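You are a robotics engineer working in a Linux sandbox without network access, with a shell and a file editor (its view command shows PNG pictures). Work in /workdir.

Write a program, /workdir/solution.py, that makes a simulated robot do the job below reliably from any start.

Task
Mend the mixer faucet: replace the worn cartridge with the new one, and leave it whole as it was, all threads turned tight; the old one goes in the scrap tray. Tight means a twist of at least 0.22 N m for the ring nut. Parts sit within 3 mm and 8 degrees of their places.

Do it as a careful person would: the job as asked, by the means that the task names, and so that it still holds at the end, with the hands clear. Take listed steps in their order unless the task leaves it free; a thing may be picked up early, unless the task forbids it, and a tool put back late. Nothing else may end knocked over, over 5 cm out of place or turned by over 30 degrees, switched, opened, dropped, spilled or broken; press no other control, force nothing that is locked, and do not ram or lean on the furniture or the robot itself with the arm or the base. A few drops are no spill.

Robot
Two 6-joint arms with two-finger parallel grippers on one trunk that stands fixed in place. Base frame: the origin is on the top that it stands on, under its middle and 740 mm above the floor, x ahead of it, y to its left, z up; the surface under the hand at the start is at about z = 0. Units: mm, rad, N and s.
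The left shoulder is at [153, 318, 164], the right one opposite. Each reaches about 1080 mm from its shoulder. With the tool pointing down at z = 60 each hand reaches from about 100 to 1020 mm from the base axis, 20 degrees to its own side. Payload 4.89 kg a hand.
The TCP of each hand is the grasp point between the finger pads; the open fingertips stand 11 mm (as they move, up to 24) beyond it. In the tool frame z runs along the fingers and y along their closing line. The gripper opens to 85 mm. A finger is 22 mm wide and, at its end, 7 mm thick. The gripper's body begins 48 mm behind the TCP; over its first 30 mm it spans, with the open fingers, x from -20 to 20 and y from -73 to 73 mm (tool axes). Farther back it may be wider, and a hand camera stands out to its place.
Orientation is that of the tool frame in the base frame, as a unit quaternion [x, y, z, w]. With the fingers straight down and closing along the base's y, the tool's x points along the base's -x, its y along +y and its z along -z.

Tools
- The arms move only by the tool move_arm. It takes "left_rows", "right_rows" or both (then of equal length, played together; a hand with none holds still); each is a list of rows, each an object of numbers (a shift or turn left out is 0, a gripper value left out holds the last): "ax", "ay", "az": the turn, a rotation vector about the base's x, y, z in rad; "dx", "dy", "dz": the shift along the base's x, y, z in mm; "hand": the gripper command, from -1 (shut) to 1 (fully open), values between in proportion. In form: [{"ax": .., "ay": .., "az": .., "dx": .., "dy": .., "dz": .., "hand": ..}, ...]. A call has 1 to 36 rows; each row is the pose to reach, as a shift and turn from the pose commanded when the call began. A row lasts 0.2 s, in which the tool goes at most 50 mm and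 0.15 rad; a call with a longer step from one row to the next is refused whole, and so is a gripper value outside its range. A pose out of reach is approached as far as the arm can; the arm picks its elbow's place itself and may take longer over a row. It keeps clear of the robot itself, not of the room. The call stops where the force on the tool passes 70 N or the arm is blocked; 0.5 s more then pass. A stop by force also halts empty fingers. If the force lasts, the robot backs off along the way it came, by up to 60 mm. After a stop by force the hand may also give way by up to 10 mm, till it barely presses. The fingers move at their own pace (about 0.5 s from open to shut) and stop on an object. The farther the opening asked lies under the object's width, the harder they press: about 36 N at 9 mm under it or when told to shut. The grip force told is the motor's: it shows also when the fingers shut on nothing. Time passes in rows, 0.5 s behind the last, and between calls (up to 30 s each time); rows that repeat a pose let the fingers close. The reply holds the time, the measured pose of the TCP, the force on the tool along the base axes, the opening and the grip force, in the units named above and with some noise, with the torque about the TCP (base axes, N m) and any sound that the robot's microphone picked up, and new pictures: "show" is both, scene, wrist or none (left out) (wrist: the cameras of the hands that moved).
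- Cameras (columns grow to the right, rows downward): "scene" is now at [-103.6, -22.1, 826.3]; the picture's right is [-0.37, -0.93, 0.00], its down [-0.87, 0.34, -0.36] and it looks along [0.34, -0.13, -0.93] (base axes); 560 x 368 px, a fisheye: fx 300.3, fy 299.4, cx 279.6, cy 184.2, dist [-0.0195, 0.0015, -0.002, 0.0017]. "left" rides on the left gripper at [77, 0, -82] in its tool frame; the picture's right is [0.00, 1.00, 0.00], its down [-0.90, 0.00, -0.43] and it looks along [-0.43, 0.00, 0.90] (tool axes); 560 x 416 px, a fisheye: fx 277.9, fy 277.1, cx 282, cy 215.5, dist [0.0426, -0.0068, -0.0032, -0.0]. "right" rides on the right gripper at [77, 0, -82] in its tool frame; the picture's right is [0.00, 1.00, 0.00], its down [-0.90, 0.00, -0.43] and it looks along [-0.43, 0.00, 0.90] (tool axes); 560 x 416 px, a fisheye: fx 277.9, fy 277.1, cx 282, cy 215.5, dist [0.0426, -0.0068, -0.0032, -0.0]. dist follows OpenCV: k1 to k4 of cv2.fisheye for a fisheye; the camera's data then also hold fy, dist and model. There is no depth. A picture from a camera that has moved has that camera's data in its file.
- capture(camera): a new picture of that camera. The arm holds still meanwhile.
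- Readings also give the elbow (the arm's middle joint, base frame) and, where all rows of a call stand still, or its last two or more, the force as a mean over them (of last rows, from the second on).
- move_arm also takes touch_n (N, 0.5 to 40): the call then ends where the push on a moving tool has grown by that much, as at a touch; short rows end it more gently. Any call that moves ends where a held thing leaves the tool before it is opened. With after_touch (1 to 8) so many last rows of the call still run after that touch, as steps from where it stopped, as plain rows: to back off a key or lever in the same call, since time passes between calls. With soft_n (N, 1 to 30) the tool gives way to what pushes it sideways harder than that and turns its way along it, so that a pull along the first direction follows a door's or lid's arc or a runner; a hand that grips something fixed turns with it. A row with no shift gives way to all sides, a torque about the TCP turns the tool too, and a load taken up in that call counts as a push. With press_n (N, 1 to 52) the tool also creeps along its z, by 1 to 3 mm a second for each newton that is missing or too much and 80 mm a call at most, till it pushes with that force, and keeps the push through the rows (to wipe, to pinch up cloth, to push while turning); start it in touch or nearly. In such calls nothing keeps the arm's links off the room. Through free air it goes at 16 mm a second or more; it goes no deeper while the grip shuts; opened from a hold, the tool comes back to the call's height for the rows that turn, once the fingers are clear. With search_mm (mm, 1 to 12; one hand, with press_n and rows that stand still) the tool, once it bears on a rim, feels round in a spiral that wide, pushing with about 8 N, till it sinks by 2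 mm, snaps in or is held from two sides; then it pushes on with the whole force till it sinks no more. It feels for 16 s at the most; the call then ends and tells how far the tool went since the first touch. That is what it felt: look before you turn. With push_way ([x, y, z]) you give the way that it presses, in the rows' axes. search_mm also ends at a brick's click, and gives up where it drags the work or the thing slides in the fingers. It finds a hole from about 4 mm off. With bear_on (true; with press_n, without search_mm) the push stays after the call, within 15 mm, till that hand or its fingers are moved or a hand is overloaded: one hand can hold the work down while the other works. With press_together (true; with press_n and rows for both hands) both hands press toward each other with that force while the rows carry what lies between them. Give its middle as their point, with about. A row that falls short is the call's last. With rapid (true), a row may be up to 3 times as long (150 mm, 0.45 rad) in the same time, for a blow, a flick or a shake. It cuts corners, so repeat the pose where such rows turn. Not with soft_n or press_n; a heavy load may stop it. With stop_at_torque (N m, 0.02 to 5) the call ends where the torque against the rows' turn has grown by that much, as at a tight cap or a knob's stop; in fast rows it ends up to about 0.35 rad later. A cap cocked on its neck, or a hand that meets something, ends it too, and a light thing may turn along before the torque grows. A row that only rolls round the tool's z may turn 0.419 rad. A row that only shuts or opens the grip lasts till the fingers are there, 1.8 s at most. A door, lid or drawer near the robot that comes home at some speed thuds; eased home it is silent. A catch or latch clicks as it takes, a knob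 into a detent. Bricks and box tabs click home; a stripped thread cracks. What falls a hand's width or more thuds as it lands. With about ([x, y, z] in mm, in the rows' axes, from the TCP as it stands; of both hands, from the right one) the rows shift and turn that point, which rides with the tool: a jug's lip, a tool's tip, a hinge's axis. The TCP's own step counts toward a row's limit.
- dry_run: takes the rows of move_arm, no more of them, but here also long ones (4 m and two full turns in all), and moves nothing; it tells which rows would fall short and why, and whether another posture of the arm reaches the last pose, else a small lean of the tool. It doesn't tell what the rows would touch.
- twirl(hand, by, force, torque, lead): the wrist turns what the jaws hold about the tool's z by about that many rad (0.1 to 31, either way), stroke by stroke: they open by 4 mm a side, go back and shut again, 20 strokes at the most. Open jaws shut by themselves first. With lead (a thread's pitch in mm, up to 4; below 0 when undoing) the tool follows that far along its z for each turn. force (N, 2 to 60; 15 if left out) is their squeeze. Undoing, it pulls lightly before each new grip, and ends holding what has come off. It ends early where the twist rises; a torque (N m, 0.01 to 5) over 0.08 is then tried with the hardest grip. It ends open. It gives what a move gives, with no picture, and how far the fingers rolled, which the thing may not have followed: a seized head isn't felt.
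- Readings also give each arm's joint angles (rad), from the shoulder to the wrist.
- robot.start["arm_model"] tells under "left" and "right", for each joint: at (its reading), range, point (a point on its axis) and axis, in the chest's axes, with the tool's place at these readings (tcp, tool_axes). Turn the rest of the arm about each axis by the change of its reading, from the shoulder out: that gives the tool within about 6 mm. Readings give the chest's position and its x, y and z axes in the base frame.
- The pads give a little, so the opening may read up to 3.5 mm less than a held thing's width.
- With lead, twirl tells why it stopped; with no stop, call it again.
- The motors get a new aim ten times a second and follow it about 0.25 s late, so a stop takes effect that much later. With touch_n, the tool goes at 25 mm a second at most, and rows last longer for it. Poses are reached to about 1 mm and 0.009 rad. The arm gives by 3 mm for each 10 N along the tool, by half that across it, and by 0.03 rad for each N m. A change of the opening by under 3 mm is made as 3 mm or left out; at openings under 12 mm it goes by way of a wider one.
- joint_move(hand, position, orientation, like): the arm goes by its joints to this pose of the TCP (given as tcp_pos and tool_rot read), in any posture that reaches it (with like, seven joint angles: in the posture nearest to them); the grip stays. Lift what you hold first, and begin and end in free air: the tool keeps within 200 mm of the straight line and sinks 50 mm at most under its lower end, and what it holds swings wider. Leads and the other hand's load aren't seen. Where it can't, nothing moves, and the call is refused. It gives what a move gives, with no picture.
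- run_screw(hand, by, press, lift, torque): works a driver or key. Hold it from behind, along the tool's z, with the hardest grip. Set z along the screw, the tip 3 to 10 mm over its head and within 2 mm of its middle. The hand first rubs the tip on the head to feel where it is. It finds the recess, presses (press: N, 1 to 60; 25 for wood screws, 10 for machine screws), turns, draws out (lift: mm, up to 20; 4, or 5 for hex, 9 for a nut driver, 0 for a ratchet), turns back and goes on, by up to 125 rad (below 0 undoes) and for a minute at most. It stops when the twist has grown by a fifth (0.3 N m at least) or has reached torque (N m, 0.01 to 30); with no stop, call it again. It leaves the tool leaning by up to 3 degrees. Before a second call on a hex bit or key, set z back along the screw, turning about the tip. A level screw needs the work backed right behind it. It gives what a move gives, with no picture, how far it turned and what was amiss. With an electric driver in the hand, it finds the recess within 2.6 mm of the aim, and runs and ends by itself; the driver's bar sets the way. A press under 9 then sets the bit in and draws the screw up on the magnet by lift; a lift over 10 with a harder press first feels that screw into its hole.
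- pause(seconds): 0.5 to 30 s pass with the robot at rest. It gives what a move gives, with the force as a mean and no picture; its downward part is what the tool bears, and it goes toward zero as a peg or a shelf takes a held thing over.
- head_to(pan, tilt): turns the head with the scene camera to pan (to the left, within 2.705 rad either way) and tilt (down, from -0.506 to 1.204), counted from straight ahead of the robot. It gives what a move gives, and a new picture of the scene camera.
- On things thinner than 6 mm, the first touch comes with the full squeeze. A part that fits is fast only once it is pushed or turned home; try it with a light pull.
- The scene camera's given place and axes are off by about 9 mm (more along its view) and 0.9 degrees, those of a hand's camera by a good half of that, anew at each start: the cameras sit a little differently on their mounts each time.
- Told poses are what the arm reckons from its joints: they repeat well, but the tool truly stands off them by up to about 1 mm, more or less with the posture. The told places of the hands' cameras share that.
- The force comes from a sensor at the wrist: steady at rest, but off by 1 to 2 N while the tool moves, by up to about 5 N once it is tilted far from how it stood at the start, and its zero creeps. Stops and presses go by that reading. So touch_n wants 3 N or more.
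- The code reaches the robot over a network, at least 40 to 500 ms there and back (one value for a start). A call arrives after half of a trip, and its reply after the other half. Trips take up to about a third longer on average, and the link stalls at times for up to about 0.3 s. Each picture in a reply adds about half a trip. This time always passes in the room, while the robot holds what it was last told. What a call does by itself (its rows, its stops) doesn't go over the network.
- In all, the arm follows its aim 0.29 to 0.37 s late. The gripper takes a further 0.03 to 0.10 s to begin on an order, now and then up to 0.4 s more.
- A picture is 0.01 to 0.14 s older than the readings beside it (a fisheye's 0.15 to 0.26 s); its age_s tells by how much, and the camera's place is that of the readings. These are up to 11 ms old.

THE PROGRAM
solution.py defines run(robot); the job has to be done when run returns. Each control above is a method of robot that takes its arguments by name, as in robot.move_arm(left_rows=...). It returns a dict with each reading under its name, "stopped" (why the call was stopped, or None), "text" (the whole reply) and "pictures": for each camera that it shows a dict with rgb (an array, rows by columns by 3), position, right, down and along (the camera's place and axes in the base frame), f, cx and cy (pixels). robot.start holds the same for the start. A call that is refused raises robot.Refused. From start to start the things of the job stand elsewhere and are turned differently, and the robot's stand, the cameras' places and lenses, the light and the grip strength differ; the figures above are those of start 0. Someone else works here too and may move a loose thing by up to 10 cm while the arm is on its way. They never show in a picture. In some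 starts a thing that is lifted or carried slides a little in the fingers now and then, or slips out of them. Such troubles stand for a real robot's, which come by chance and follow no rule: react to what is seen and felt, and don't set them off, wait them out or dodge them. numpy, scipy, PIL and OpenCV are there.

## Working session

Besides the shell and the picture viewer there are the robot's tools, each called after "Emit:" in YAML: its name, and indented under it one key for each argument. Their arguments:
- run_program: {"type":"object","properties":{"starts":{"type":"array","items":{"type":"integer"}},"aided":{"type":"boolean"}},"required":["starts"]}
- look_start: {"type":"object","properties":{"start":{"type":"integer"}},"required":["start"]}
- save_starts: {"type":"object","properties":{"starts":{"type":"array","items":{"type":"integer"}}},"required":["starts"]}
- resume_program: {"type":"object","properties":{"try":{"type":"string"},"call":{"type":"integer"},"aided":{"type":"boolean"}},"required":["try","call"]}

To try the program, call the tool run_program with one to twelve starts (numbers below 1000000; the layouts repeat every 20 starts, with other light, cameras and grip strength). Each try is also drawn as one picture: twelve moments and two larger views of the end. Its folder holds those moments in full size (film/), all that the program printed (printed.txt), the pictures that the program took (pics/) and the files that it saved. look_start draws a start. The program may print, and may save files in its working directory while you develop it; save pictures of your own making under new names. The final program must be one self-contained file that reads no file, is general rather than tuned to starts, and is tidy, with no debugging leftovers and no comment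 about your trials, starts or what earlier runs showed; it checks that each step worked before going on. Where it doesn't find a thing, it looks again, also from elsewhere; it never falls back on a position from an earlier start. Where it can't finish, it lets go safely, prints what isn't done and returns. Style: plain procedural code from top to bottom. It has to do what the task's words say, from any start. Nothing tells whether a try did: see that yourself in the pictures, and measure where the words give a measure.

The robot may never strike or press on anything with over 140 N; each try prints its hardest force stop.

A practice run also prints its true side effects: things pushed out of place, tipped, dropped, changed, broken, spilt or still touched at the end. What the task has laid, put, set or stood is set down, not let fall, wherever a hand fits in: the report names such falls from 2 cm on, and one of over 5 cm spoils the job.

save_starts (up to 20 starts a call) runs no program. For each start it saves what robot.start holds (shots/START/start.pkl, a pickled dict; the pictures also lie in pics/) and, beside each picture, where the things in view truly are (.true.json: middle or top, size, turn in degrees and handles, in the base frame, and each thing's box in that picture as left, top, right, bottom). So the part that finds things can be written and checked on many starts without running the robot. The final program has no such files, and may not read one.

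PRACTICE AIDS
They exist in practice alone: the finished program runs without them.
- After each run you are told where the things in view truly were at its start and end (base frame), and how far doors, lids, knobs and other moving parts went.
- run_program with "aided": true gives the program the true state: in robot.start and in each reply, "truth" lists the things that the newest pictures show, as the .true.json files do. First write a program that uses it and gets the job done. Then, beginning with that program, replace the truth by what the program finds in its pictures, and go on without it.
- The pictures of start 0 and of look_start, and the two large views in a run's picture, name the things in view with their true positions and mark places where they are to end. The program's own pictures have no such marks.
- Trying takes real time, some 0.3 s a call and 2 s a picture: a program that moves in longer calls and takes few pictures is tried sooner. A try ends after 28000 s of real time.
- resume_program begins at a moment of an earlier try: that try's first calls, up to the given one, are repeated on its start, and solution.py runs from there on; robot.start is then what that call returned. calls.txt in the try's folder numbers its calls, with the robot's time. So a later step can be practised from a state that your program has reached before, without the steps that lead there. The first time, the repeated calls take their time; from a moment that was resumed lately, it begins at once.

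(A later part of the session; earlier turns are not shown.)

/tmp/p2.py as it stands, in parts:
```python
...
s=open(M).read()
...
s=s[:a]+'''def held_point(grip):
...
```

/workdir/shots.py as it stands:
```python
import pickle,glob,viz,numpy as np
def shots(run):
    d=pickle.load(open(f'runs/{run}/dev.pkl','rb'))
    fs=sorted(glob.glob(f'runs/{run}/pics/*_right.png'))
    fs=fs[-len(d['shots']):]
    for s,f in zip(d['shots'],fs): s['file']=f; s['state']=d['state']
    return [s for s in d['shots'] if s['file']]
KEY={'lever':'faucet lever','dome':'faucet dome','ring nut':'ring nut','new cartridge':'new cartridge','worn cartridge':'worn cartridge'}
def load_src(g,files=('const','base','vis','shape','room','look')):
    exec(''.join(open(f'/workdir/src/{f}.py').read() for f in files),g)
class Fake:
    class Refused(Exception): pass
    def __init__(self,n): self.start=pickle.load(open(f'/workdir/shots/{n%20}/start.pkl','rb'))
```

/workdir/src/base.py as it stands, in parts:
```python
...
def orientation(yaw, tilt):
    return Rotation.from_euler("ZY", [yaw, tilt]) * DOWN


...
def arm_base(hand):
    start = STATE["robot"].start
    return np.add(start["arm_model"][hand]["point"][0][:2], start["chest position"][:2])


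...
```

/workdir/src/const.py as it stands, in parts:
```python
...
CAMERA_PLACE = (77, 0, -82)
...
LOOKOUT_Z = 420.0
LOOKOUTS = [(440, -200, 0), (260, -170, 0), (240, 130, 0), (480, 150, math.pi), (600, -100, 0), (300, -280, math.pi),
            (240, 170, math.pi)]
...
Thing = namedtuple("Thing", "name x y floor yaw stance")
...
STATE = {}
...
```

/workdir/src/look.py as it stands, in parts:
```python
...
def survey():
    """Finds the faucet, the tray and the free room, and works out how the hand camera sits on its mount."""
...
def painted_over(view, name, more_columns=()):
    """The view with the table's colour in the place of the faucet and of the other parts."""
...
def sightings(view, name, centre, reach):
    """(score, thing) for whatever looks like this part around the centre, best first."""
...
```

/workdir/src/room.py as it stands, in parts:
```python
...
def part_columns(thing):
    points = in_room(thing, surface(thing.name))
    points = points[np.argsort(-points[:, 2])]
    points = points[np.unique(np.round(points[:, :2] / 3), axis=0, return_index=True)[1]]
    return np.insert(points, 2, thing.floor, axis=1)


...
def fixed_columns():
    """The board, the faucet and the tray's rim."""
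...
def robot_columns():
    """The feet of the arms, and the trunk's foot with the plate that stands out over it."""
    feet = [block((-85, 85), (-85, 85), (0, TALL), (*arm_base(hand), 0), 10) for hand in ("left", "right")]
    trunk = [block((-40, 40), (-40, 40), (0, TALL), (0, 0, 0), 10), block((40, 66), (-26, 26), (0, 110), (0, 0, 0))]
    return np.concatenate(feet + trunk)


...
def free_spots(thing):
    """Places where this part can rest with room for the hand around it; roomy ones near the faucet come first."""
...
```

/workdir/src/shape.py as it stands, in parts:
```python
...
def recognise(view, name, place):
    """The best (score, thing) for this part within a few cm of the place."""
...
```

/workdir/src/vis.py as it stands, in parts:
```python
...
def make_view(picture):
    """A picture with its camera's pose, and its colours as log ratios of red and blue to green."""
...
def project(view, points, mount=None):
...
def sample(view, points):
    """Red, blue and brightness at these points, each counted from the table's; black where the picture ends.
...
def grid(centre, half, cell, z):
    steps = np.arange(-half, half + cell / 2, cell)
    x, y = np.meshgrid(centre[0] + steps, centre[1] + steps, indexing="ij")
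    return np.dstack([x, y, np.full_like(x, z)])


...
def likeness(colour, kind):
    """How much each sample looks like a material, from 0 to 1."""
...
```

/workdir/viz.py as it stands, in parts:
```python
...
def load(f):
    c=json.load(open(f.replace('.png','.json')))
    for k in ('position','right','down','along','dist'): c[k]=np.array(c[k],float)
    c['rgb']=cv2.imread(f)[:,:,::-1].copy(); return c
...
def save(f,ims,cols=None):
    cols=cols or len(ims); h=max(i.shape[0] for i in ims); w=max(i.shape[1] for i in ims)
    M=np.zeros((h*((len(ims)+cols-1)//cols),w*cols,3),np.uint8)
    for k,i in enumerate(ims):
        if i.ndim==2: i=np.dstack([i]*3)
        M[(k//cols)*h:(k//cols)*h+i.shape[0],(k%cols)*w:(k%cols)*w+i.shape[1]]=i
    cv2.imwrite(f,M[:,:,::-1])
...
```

View /workdir/runs/031_start619/film.png

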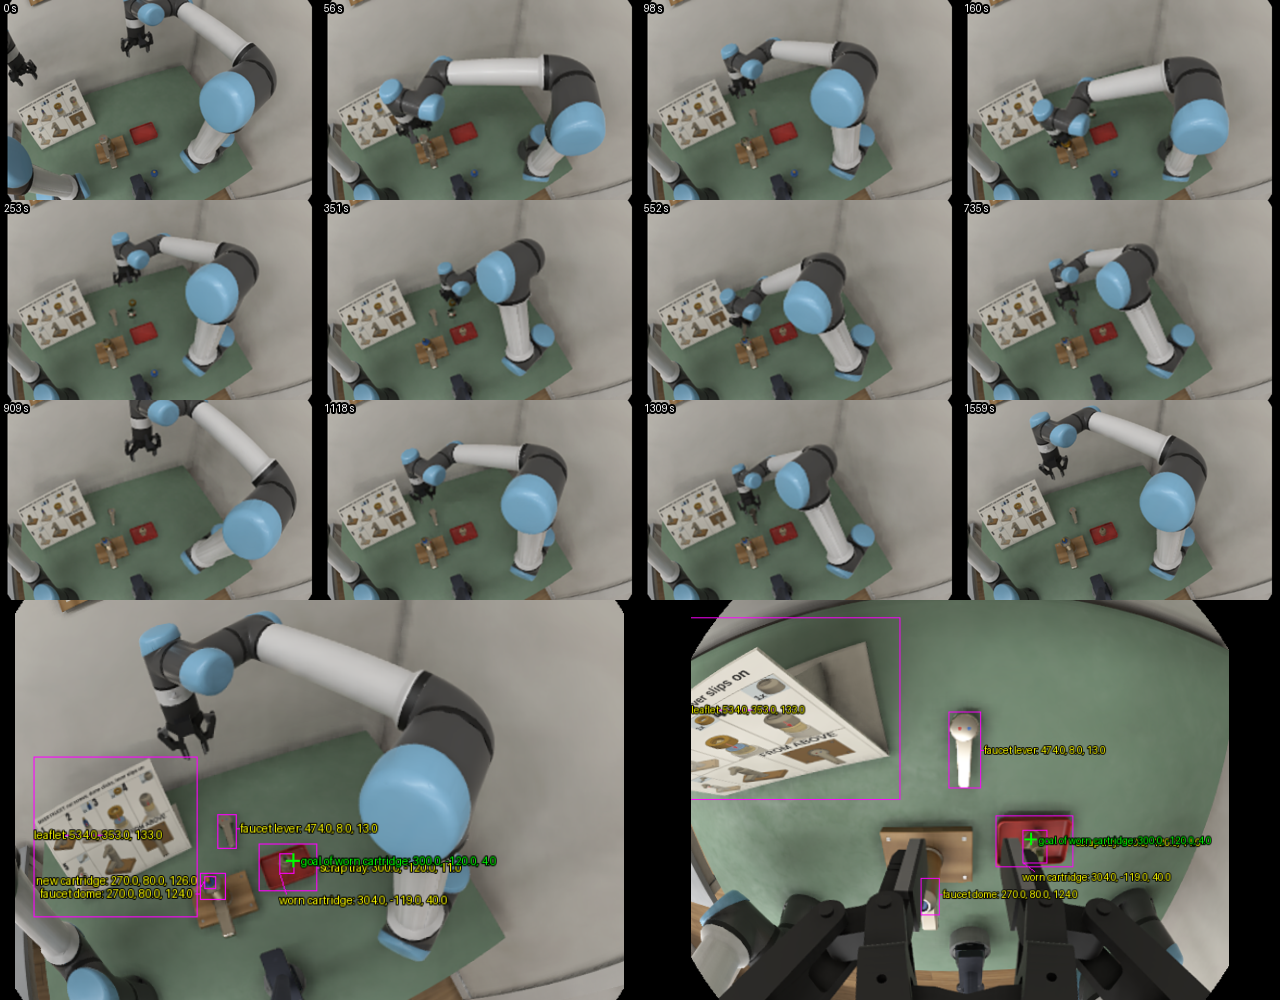

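View /workdir/runs/031_start602/film.png

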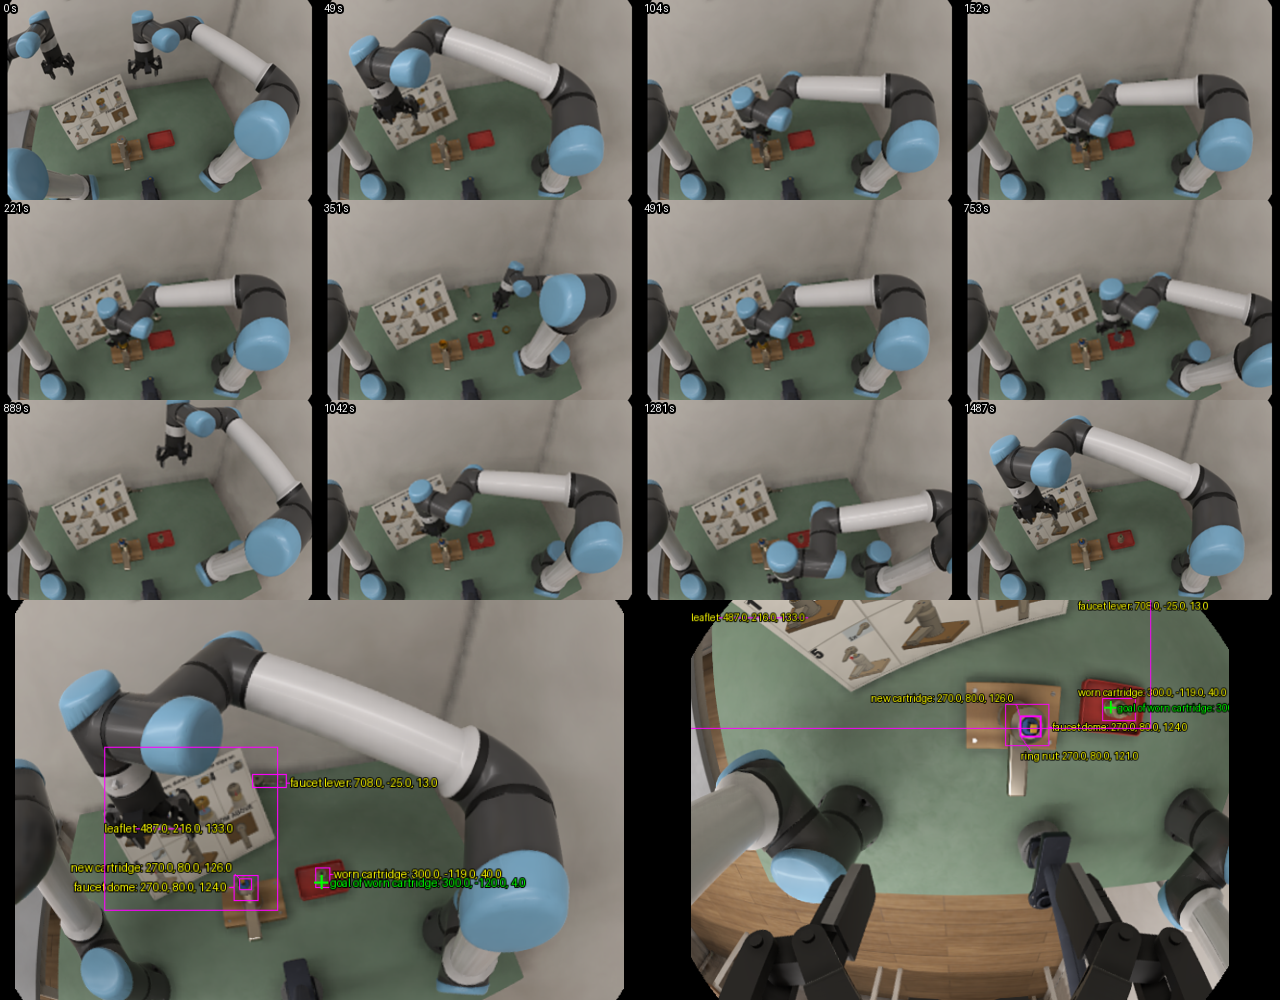

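```bash
cd /workdir && cat > mt.py <<'E'
"""mt.py RUN ids... : labelled montage of the hand camera's pictures -> tmp/m.png"""
import sys,json,numpy as np,cv2
from PIL import Image
run,ids=sys.argv[1],sys.argv[2:]
tiles=[]
for i in ids:
    f=f'/workdir/runs/{run}/pics/{int(i):03d}_right'
    im=cv2.resize(np.array(Image.open(f+'.png').convert('RGB')),None,fx=0.7,fy=0.7,interpolation=cv2.INTER_AREA)
    p=json.load(open(f+'.json'))['position']
    cv2.putText(im,'%s %d,%d,%d'%(i,*p),(45,16),0,0.5,(255,0,0),2); tiles.append(im)
while len(tiles)%4: tiles.append(np.zeros_like(tiles[0]))
Image.fromarray(np.vstack([np.hstack(tiles[k:k+4]) for k in range(0,len(tiles),4)])).save('/workdir/tmp/m.png')
E
python3 mt.py 031_start619 338 351 369 373 391 395 413 417 436 440 458 463 && cp tmp/m.png tmp/m619.png; python3 mt.py 031_start602 90 94 99 358 380 384 388 392 411 415 419 423 427 432 436 441 && cp tmp/m.png tmp/m602.png
```

```text
(no output)
```

View /workdir/tmp/m619.png

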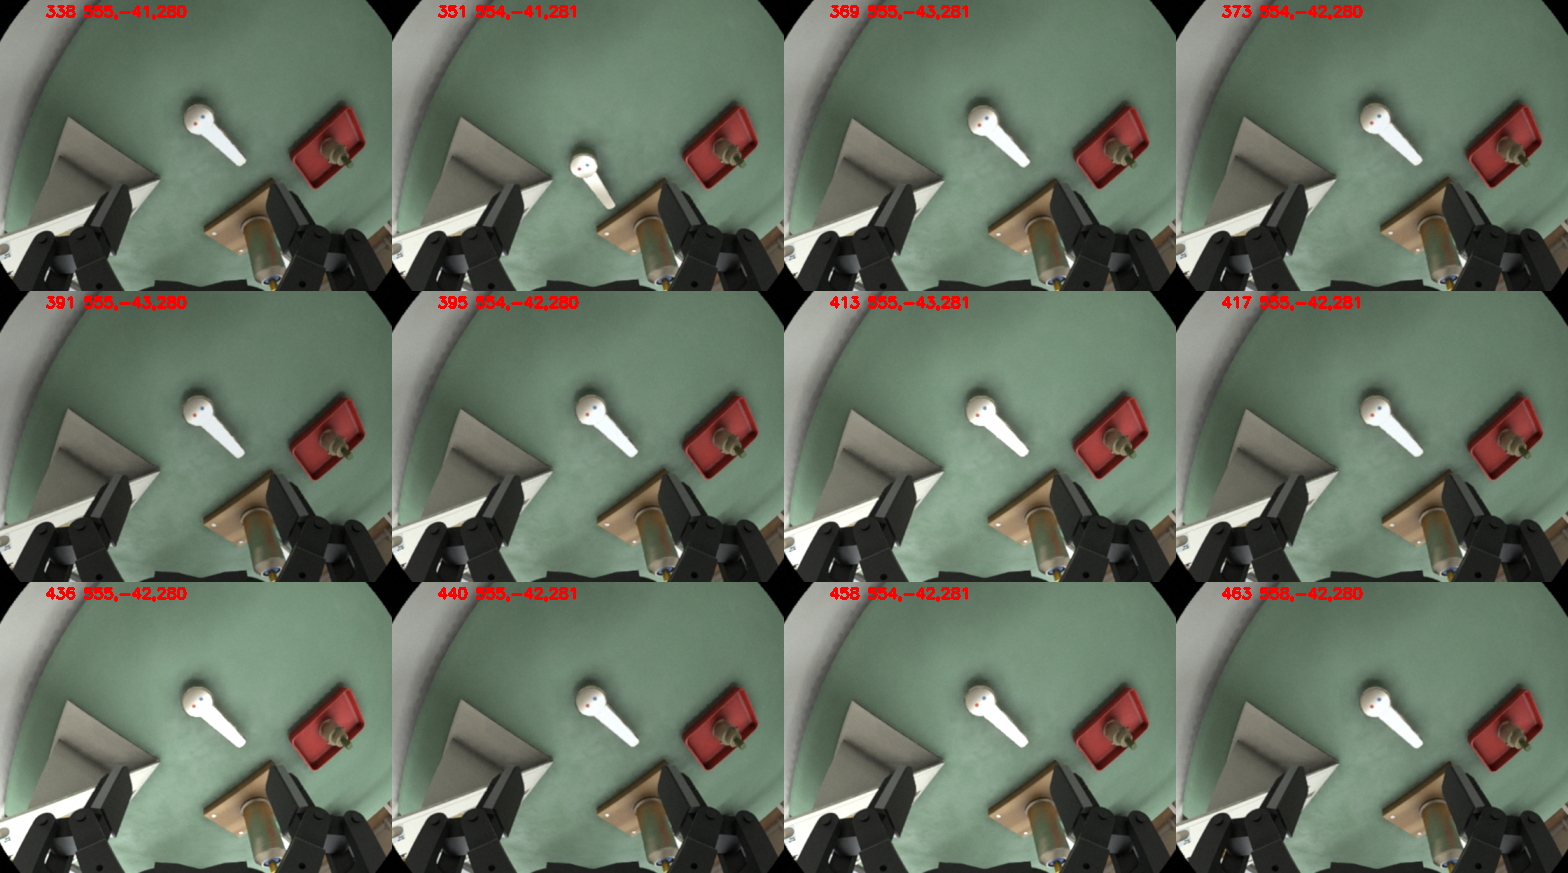

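View /workdir/tmp/m602.png

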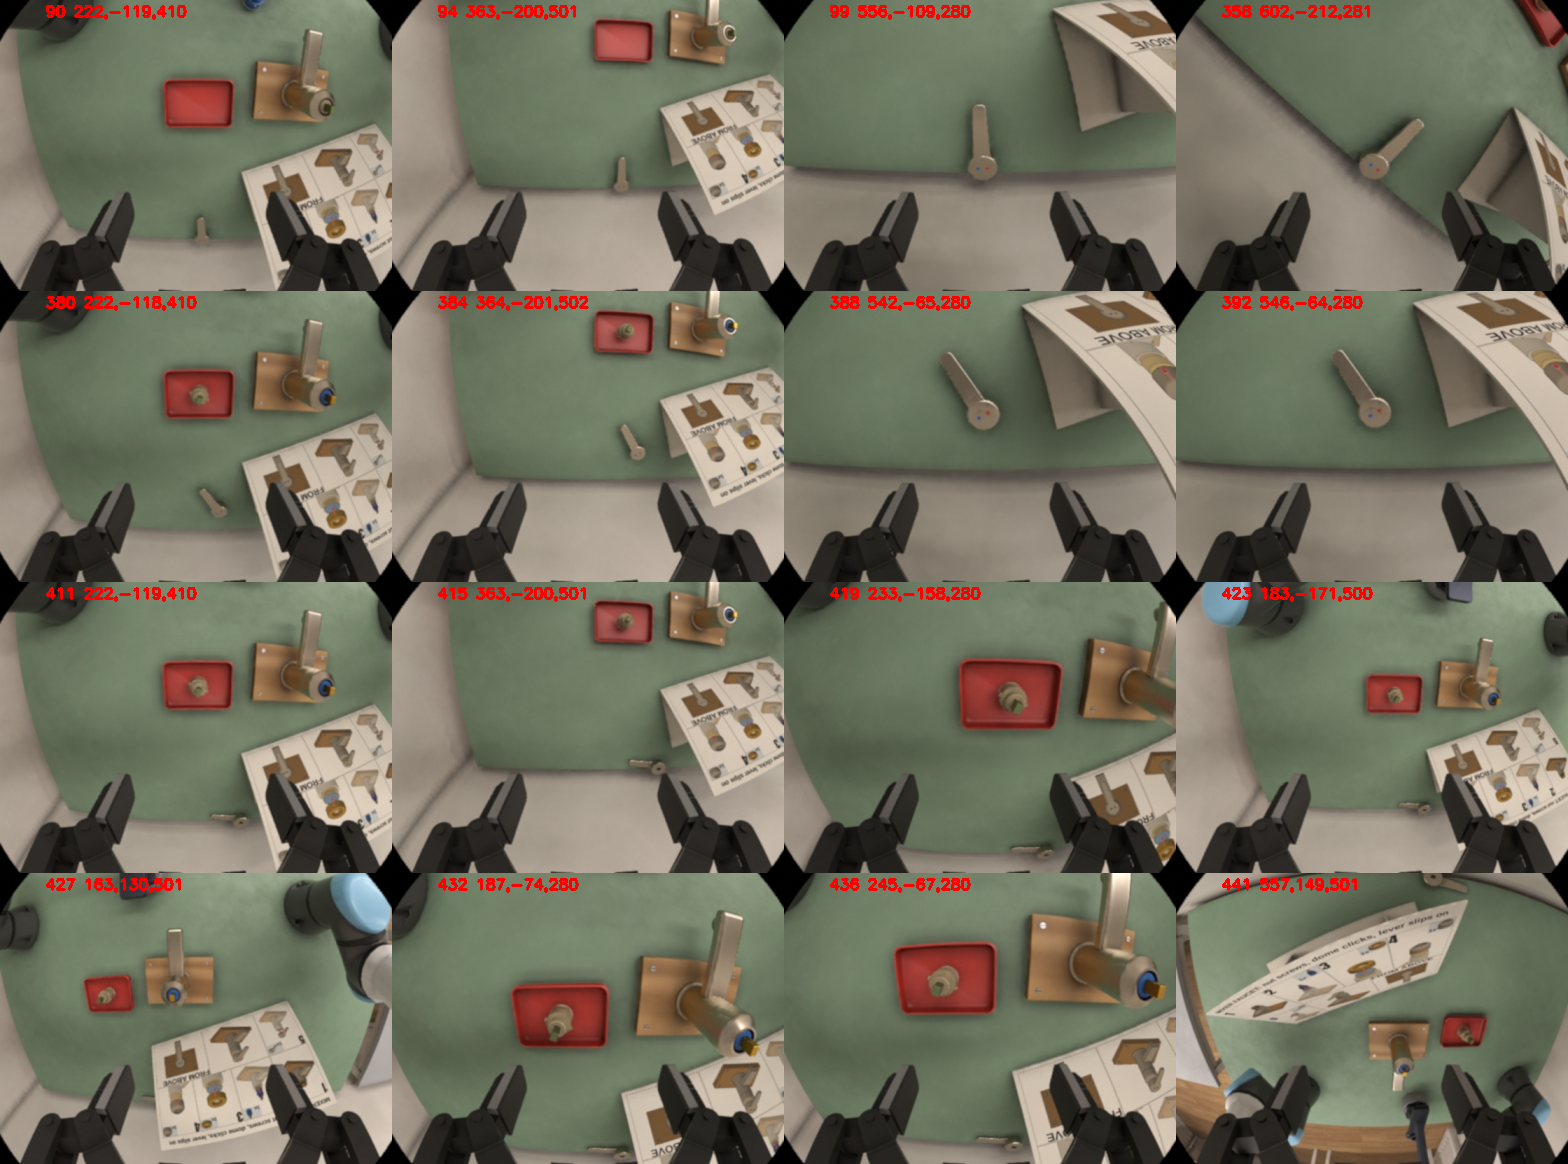

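```bash
cd /workdir
cat t23.py | head -30; cat viz.py | head -30
```

```text
from shots import *
import sys,time
load_src(globals(),('const','base','vis','shape','room','look','main'))
def note(*a): pass
def route(goal): return [goal]
def setup(run):
    S=shots(run); st=dict(S[0]['state'])
    STATE.update(st); STATE['loose']={}; STATE['untouched']=set(); STATE['robot']=Fake(int(run.split('start')[1])); STATE['reply']=STATE['robot'].start
    STATE['failed']=[]; STATE['taken']=[]
    STATE['tray']=next(s['tray'] for s in S if s.get('tray') is not None)
    STATE['tall']=tall_columns([make_view(viz.load(s['file'])) for s in S[:6]])
    return S
def show(g): 
    p=hand_pose(g); cols=all_columns(g.thing.name); cols=cols[cols[:,3]>g.thing.floor]
    return 'yaw %.0f tilt %.2f pt %s w %.1f gap %.1f usual %s room %.1f'%(math.degrees(g.yaw),g.tilt,np.round(g.point),g.width,g.gap,g.usual,clearance(p,g.gap,cols))
if __name__=='__main__':
  for run in sorted(glob.glob('runs/01[89]*')):
    S=setup(run[5:])
    t=next(s['truth']['new cartridge'] for s in S if 'new cartridge' in s['truth'])
    th=next(Thing(*s['loose']['new cartridge']) for s in S if 'new cartridge' in s['loose'])
    t0=time.time(); g=choose_grip(th)
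    print(run[5:],t['centre'][:2],show(g),'%.1fs'%(time.time()-t0),flush=True)
import json, numpy as np, cv2
def load(f):
    c=json.load(open(f.replace('.png','.json')))
    for k in ('position','right','down','along','dist'): c[k]=np.array(c[k],float)
    c['rgb']=cv2.imread(f)[:,:,::-1].copy(); return c
def project(c,P):
    P=np.asarray(P,float)-c['position']
    x,y,z=P@c['right'],P@c['down'],P@c['along']
    r=np.hypot(x,y)+1e-9; t=np.arctan2(r,z); k=c['dist']; t2=t*t
    d=t*(1+t2*(k[0]+t2*(k[1]+t2*(k[2]+t2*k[3]))))/r
    return np.stack([c['cx']+c['f']*d*x,c['cy']+c['fy']*d*y],-1)
def plane(c,o,u,v,half,res):
    n=int(2*half/res); g=(np.arange(n)-(n-1)/2)*res
    P=np.array(o,float)+g[None,:,None]*np.array(u,float)+g[:,None,None]*np.array(v,float)
    m=project(c,P).astype(np.float32)
    return cv2.remap(c['rgb'],m[...,0],m[...,1],cv2.INTER_CUBIC)
def top(c,x,y,z,half,res): return plane(c,[x,y,z],[0,-1,0],[-1,0,0],half,res)
def save(f,ims,cols=None):
    cols=cols or len(ims); h=max(i.shape[0] for i in ims); w=max(i.shape[1] for i in ims)
    M=np.zeros((h*((len(ims)+cols-1)//cols),w*cols,3),np.uint8)
    for k,i in enumerate(ims):
        if i.ndim==2: i=np.dstack([i]*3)
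        M[(k//cols)*h:(k//cols)*h+i.shape[0],(k%cols)*w:(k%cols)*w+i.shape[1]]=i
    cv2.imwrite(f,M[:,:,::-1])
import glob
def truth0(s):
    T={}
    for c in ('scene','left','right'):
        for o in json.load(open(f'shots/{s%20}/pics/000_{c}.true.json'))['things']: T.setdefault(o['name'],o)
    return T
```

```bash
cd /workdir && cat > t30.py <<'E'
"""maps of all layouts with the parking spots that the current sources choose"""
from shots import *
import cv2
from PIL import Image
load_src(globals(),('const','base','vis','shape','room','look','main'))
def note(*a): pass
RUNS={}
for r in sorted(glob.glob('runs/02[78]_start*')): RUNS[int(r.split('start')[1])%20]=r[5:]
def setup(n):
    S=shots(RUNS[n]); STATE.clear(); STATE.update(S[-1]['state'])
    STATE.update(loose={},untouched=set(),robot=Fake(n),failed=[],taken=[],blocked=[],grip=None); STATE['reply']=STATE['robot'].start
    STATE['loose']['new cartridge']=next(Thing(*s['loose']['new cartridge']) for s in S if 'new cartridge' in s['loose'])
    return S
def canvas(n):
    im=np.full((330,420,3),255,np.uint8)
    for cols,c in ((STATE['tall'],(150,150,150)),(fixed_columns(),(170,110,40))):
        for p in cols: cv2.circle(im,px(p),2,c,-1)
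    cv2.line(im,px((STATE['walls'][0],600)),px((STATE['walls'][0],-700)),(255,0,0),1)
    cv2.putText(im,str(n),(3,14),0,0.5,(255,0,0),2)
    return im
def px(p): return (int((560-p[1])/3),int((900-p[0])/3))
if __name__=='__main__':
    tiles=[]
    for n in range(20):
        setup(n); im=canvas(n); out=[]
        for name,c in (('lever',(0,0,0)),('dome',(0,150,150)),('ring nut',(200,160,0))):
            th=Thing(name,0,0,0.0,STATE['faucet'][2],'upright'); p=free_spots(th)[0]
            STATE['loose'][name]=th._replace(x=p[0],y=p[1]); out.append('%s wall %d'%(p.astype(int),STATE['walls'][0]-p[0]))
        for name,c in (('lever',(0,0,0)),('dome',(0,150,150)),('ring nut',(200,160,0)),('new cartridge',(0,0,255))):
            for p in part_columns(STATE['loose'][name]): cv2.circle(im,px(p),1,c,-1)
            cv2.line(im,px(STATE['faucet']),px(STATE['loose'][name][1:3]),c,1)
        print(n,out); tiles.append(im[:,:])
    Image.fromarray(np.vstack([np.hstack(tiles[k:k+5]) for k in range(0,20,5)])).resize((1750,1100),Image.LANCZOS).save('tmp/maps.png')
E
python3 t30.py
```

```text
0 ['[500 120] wall 225', '[450  10] wall 275', '[570  20] wall 155']
1 ['[ 250 -110] wall 580', '[ 550 -140] wall 280', '[230 -10] wall 600']
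2 ['[ 520 -140] wall 210', '[ 430 -250] wall 300', '[ 350 -340] wall 380']
3 ['[ 400 -100] wall 425', '[530 -20] wall 295', '[ 510 -140] wall 315']
4 ['[ 250 -110] wall 575', '[550   0] wall 275', '[ 550 -120] wall 275']
5 ['[210 170] wall 615', '[ 550 -180] wall 275', '[ 670 -170] wall 155']
6 ['[600 -30] wall 230', '[ 520 -140] wall 310', '[250 -60] wall 580']
7 ['[500  20] wall 230', '[ 460 -100] wall 270', '[ 380 -200] wall 350']
8 ['[500  90] wall 230', '[450 -20] wall 280', '[ 450 -140] wall 280']
9 ['[ 570 -170] wall 260', '[ 190 -120] wall 640', '[ 440 -270] wall 390']
10 ['[470  10] wall 310', '[560  90] wall 220', '[460 130] wall 320']
11 ['[210 170] wall 615', '[ 550 -250] wall 275', '[ 370 -340] wall 455']
12 ['[ 250 -100] wall 575', '[550 -20] wall 275', '[220   0] wall 605']
13 ['[ 470 -130] wall 210', '[ 400 -240] wall 280', '[ 520 -240] wall 160']
14 ['[ 390 -160] wall 385', '[490 -50] wall 285', '[610 -70] wall 165']
15 ['[ 480 -140] wall 345', '[200 170] wall 625', '[ 600 -130] wall 225']
16 ['[ 250 -170] wall 580', '[550 -30] wall 280', '[ 550 -150] wall 280']
17 ['[450 140] wall 225', '[330  10] wall 345', '[450  20] wall 225']
18 ['[320 160] wall 455', '[ 500 -270] wall 275', '[ 200 -150] wall 575']
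19 ['[500  10] wall 225', '[ 450 -100] wall 275', '[ 440 -220] wall 285']
```

View /workdir/tmp/maps.png

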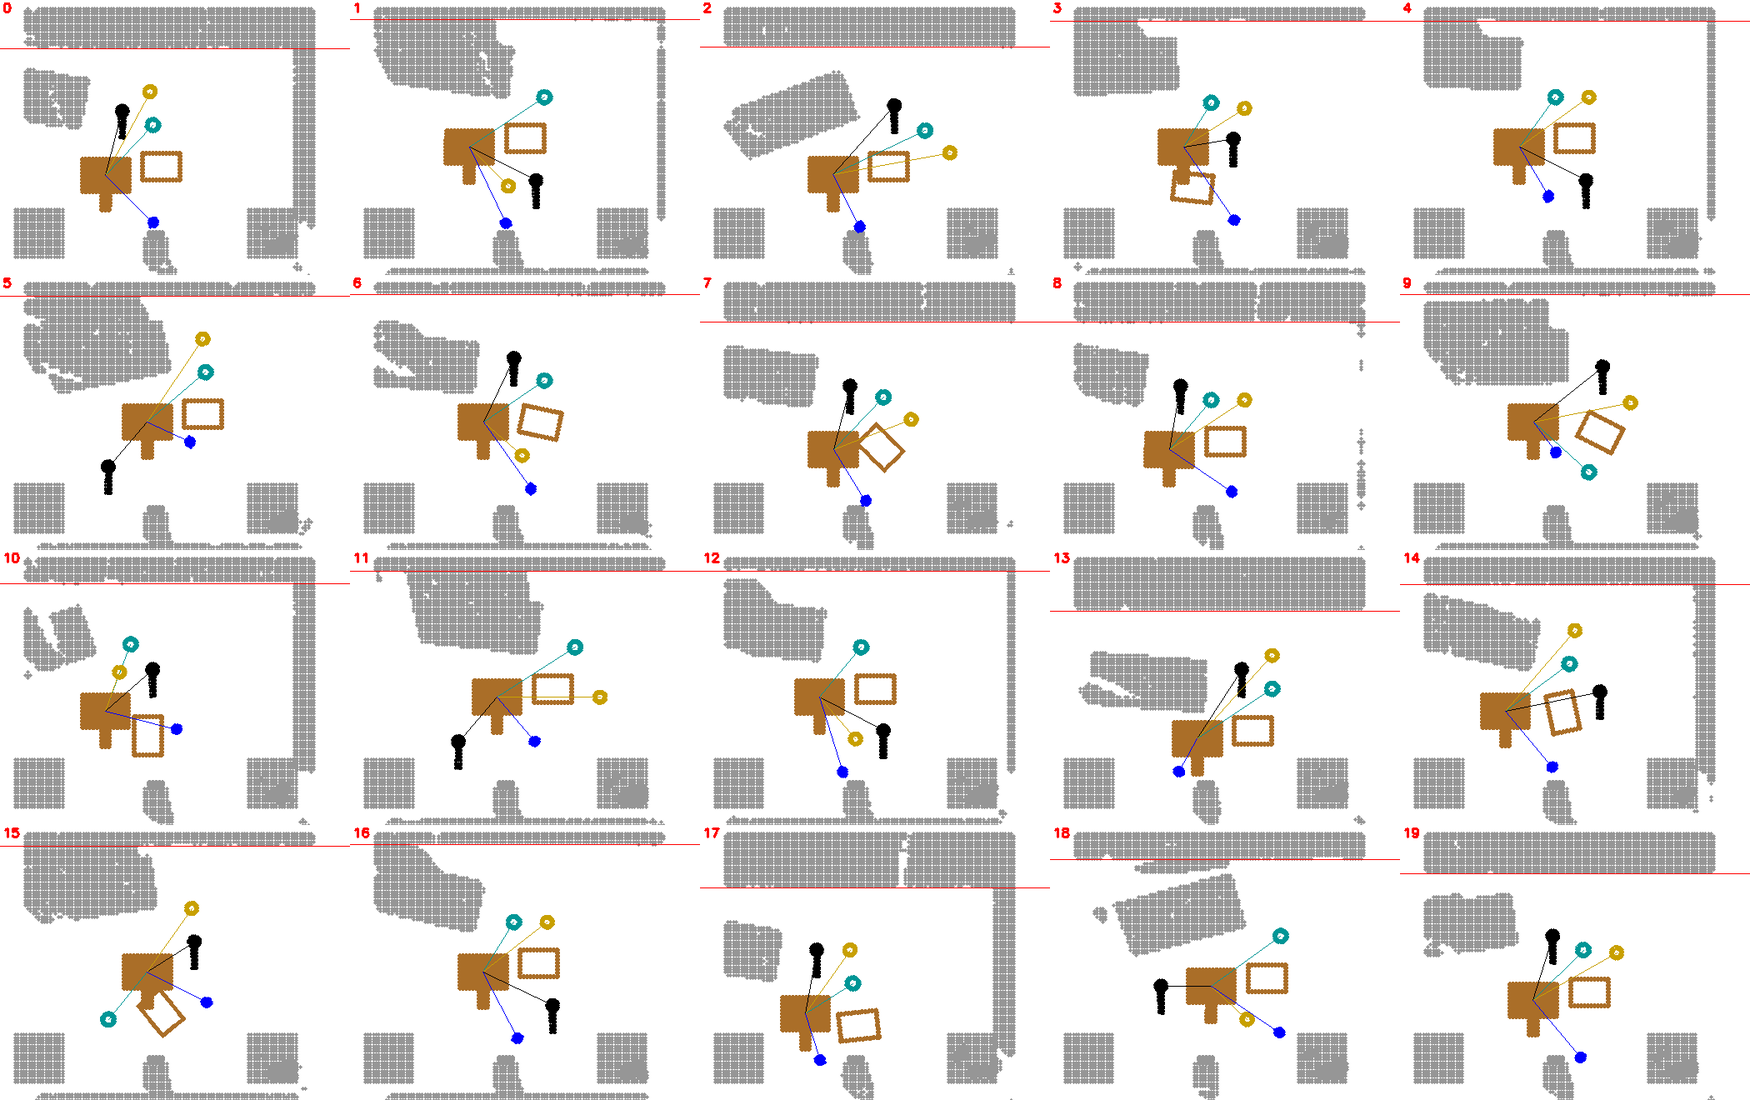

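```bash
cd /workdir && cat > t31.py <<'E'
"""rebuilds the survey's state from the pictures of a try without logs"""
from shots import *
import cv2,sys
load_src(globals(),('const','base','vis','shape','room','look','main'))
def note(*a): pass
def view_of(run,i):
    c=viz.load(f'runs/{run}/pics/{i:03d}_right.png'); return make_view(c)
def ids(run): return [int(f[-13:-10]) for f in sorted(glob.glob(f'runs/{run}/pics/*_right.png'))][1:]
def lookout_of(v):
    for x,y,yaw in LOOKOUTS:
        if np.linalg.norm(v['place']-(np.array([x,y,LOOKOUT_Z])+orientation(yaw,0).apply(CAMERA_PLACE)))<15: return (x,y,yaw)
def setup(run):
    n=int(run.split('start')[1]); STATE.clear()
    STATE.update(robot=Fake(n),mount=np.zeros(6),walls=(math.inf,-math.inf),loose={},grip=None,taken=[],failed=[],blocked=[],untouched={'lever'})
    STATE.update({'reply':STATE['robot'].start,'tall':robot_columns(),'first views':{}})
    I=ids(run); V=[view_of(run,i) for i in I[:12]]
    k=next(k for k,v in enumerate(V) if lookout_of(v) is None)
    it=iter(V[k:]); g=globals()
    g['lookout_views']=lambda: ((lookout_of(v),v) for v in V[:k]); g['look_from']=lambda pose: next(it)
    survey(); STATE['untouched']=set(); return I
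def fmt(found): return [(round(s,2),round(t.x),round(t.y),round(t.yaw,2),t.stance) for s,t in found]
if __name__=='__main__':
    run='031_start602'; I=setup(run); print(STATE['faucet'],STATE['walls'],list(STATE['first views']))
    STATE['loose']['worn cartridge']=Thing('worn cartridge',300,-119,4.0,0,'upright')
    for i in [i for i in I if 411<=i<=470]:
        v=view_of(run,i); l=lookout_of(v)
        if l:
            v['earlier']=STATE['first views'][l]; pv=painted_over(v,'lever')
            s,t=recognise(pv,'lever',(708,-25))
            print(i,l,fmt(sightings(pv,'lever',(380,-50),480)[:3]),'AT',fmt([(s,t)]),project(v,[708,-25,20]).round())
        else: print(i,v['place'].round())
    v=view_of(run,415); v['earlier']=STATE['first views'][lookout_of(v)]
    G=grid((700,-25),110,0.6,15); c=viz.load(f'runs/{run}/pics/415_right.png')
    a=viz.top(c,700,-25,15,110,0.6); L=likeness(sample(v,G),'chrome')[::-1,::-1]; del v['earlier']; L2=likeness(sample(v,G),'chrome')[::-1,::-1]
    viz.save('tmp/m.png',[a,np.uint8(255*L),np.uint8(255*L2),viz.top(viz.load(f'runs/{run}/pics/099_right.png'),700,-105,15,110,0.6)])
E
python3 t31.py
```

```text
[2.69415722e+02 8.10763275e+01 2.63421290e-03] (np.float64(730.0), np.float64(-690.0)) [(440, -200, 0), (260, -170, 0), (240, 130, 0), (480, 150, 3.141592653589793), (600, -100, 0), (240, 170, 3.141592653589793)]
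411 [ 223. -119.  410.]
415 (440, -200, 0) [(0.31, 312, -158, np.float64(-0.88), 'left side')] AT [(0.72, 710, 14, np.float64(1.34), 'inverted')] [364. 264.]
419 [ 234. -159.  280.]
423 (260, -170, 0) [(0.28, 333, -130, np.float64(-1.48), 'right side')] AT [(0.83, 708, 14, np.float64(1.29), 'inverted')] [340. 323.]
427 (240, 130, 0) [(0.4, 266, -75, np.float64(-3.2), 'inverted'), (0.4, 322, -66, np.float64(0.35), 'right side')] AT [(0.49, 660, -42, np.float64(1.45), 'left side')] [222. 328.]
432 [187. -74. 281.]
436 [245. -67. 281.]
441 (480, 150, 3.141592653589793) [(0.76, 710, 16, np.float64(1.45), 'inverted')] AT [(0.76, 710, 16, np.float64(1.45), 'inverted')] [389.  11.]
445 (600, -100, 0) [(0.79, 712, 14, np.float64(1.37), 'inverted')] AT [(0.79, 712, 14, np.float64(1.37), 'inverted')] [323. 196.]
451 (240, 170, 3.141592653589793) [(0.32, 55, -2, np.float64(0.95), 'left side')] AT [(0.0, 650, -83, np.float64(-3.29), 'inverted')] [392. -99.]
456 [132.  -2. 281.]
466 [ 367. -157.  411.]
470 (440, -200, 0) [(0.27, 330, -147, np.float64(0.39), 'right side'), (0.22, 256, 20, np.float64(-0.95), 'right side')] AT [(0.8, 711, 14, np.float64(1.33), 'inverted')] [363. 265.]
```

View /workdir/tmp/m.png

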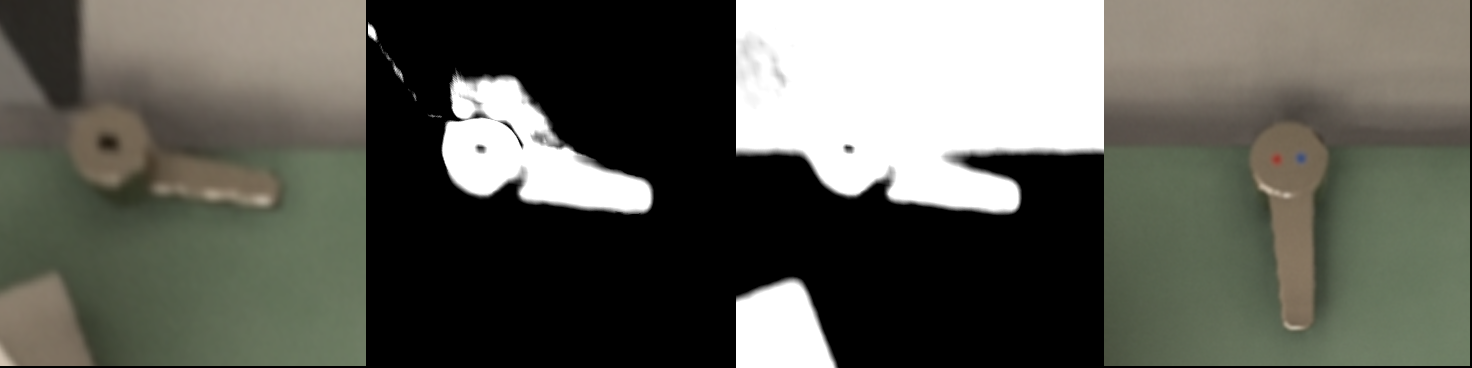

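```bash
cd /workdir && ls && ls src && wc -l src/*.py solution.py && cat build.sh final.py ed.py
```

```text
__pycache__
build.sh
e1.py
e10.py
e11.py
e12.py
e2.py
e3.py
e4.py
e5.py
e6.py
e7.py
e8.py
e9.py
ed.py
final.py
lg.py
lib.py
mk.sh
mont.py
mt.py
old
pics
recal.py
runs
shots
shots.py
solution.py
src
start0
t1.py
t10.py
t11.py
t12.py
t13.py
t14.py
t15.py
t16.py
t17.py
t18.py
t19.py
t2.py
t20.py
t21.py
t22.py
t23.py
t24.py
t25.py
t26.py
t27.py
t28.py
t29.py
t3.py
t30.py
t31.py
t4.py
t5.py
t6.py
t7.py
t8.py
t9.py
tmp
viz.py
base.py
const.py
dev.py
look.py
main.py
room.py
shape.py
vis.py
x_drop.py
x_probe.py
   260 src/base.py
   117 src/const.py
    57 src/dev.py
   120 src/look.py
   533 src/main.py
    99 src/room.py
   124 src/shape.py
   203 src/vis.py
    26 src/x_drop.py
    17 src/x_probe.py
  1442 solution.py
  2998 total
#!/bin/sh
# build.sh [dev files...]: concatenates the sources into solution.py
cd /workdir
cat src/const.py src/base.py src/vis.py src/shape.py src/room.py src/look.py src/main.py "$@" > solution.py
python3 -m py_compile solution.py && wc -l solution.py
"""Builds the clean solution.py (no logging) and lints it."""
import ast, re, builtins
text = "".join(open(f"src/{n}.py").read() for n in "const base vis shape room look main".split())
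text = "".join(l for l in text.splitlines(True) if not re.match(r"\s*note\(", l))
tree = ast.parse(text)
open("solution.py", "w").write(text)
loads = {n.id for n in ast.walk(tree) if isinstance(n, ast.Name) and isinstance(n.ctx, ast.Load)}
top = set()
for node in tree.body:
    if isinstance(node, (ast.FunctionDef, ast.ClassDef)): top.add(node.name)
    elif isinstance(node, (ast.Import, ast.ImportFrom)): top |= {(a.asname or a.name).split(".")[0] for a in node.names}
    else: top |= {n.id for t in getattr(node, "targets", []) for n in ast.walk(t) if isinstance(n, ast.Name)}
print("unused top:", sorted(top - loads - {"run"}))
for f in tree.body:
    if isinstance(f, ast.FunctionDef):
        stores = {n.id for n in ast.walk(f) if isinstance(n, ast.Name) and isinstance(n.ctx, ast.Store)}
        stores |= {a.arg for n in ast.walk(f) if isinstance(n, ast.arguments) for a in n.args + n.kwonlyargs + [x for x in (n.vararg, n.kwarg) if x]}
        stores |= {n.name for n in ast.walk(f) if isinstance(n, (ast.FunctionDef, ast.ExceptHandler)) and n is not f and n.name}
        used = {n.id for n in ast.walk(f) if isinstance(n, ast.Name) and isinstance(n.ctx, ast.Load)}
        if stores - used - {"_"}: print(f.name, "unused:", stores - used - {"_"})
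        if used - stores - top - set(dir(builtins)): print(f.name, "UNDEFINED:", used - stores - top - set(dir(builtins)))
        if stores & top: print(f.name, "shadows:", stores & top)
print(len(text.splitlines()), "lines; longest", max(map(len, text.splitlines())))
print("state keys:", sorted(set(re.findall(r'STATE\["([^"]+)"\]', text))))
def sub(f,a,b,n=1):
    s=open(f).read(); assert a in s,(f,a); open(f,'w').write(s.replace(a,b) if n==0 else s.replace(a,b,n))
```

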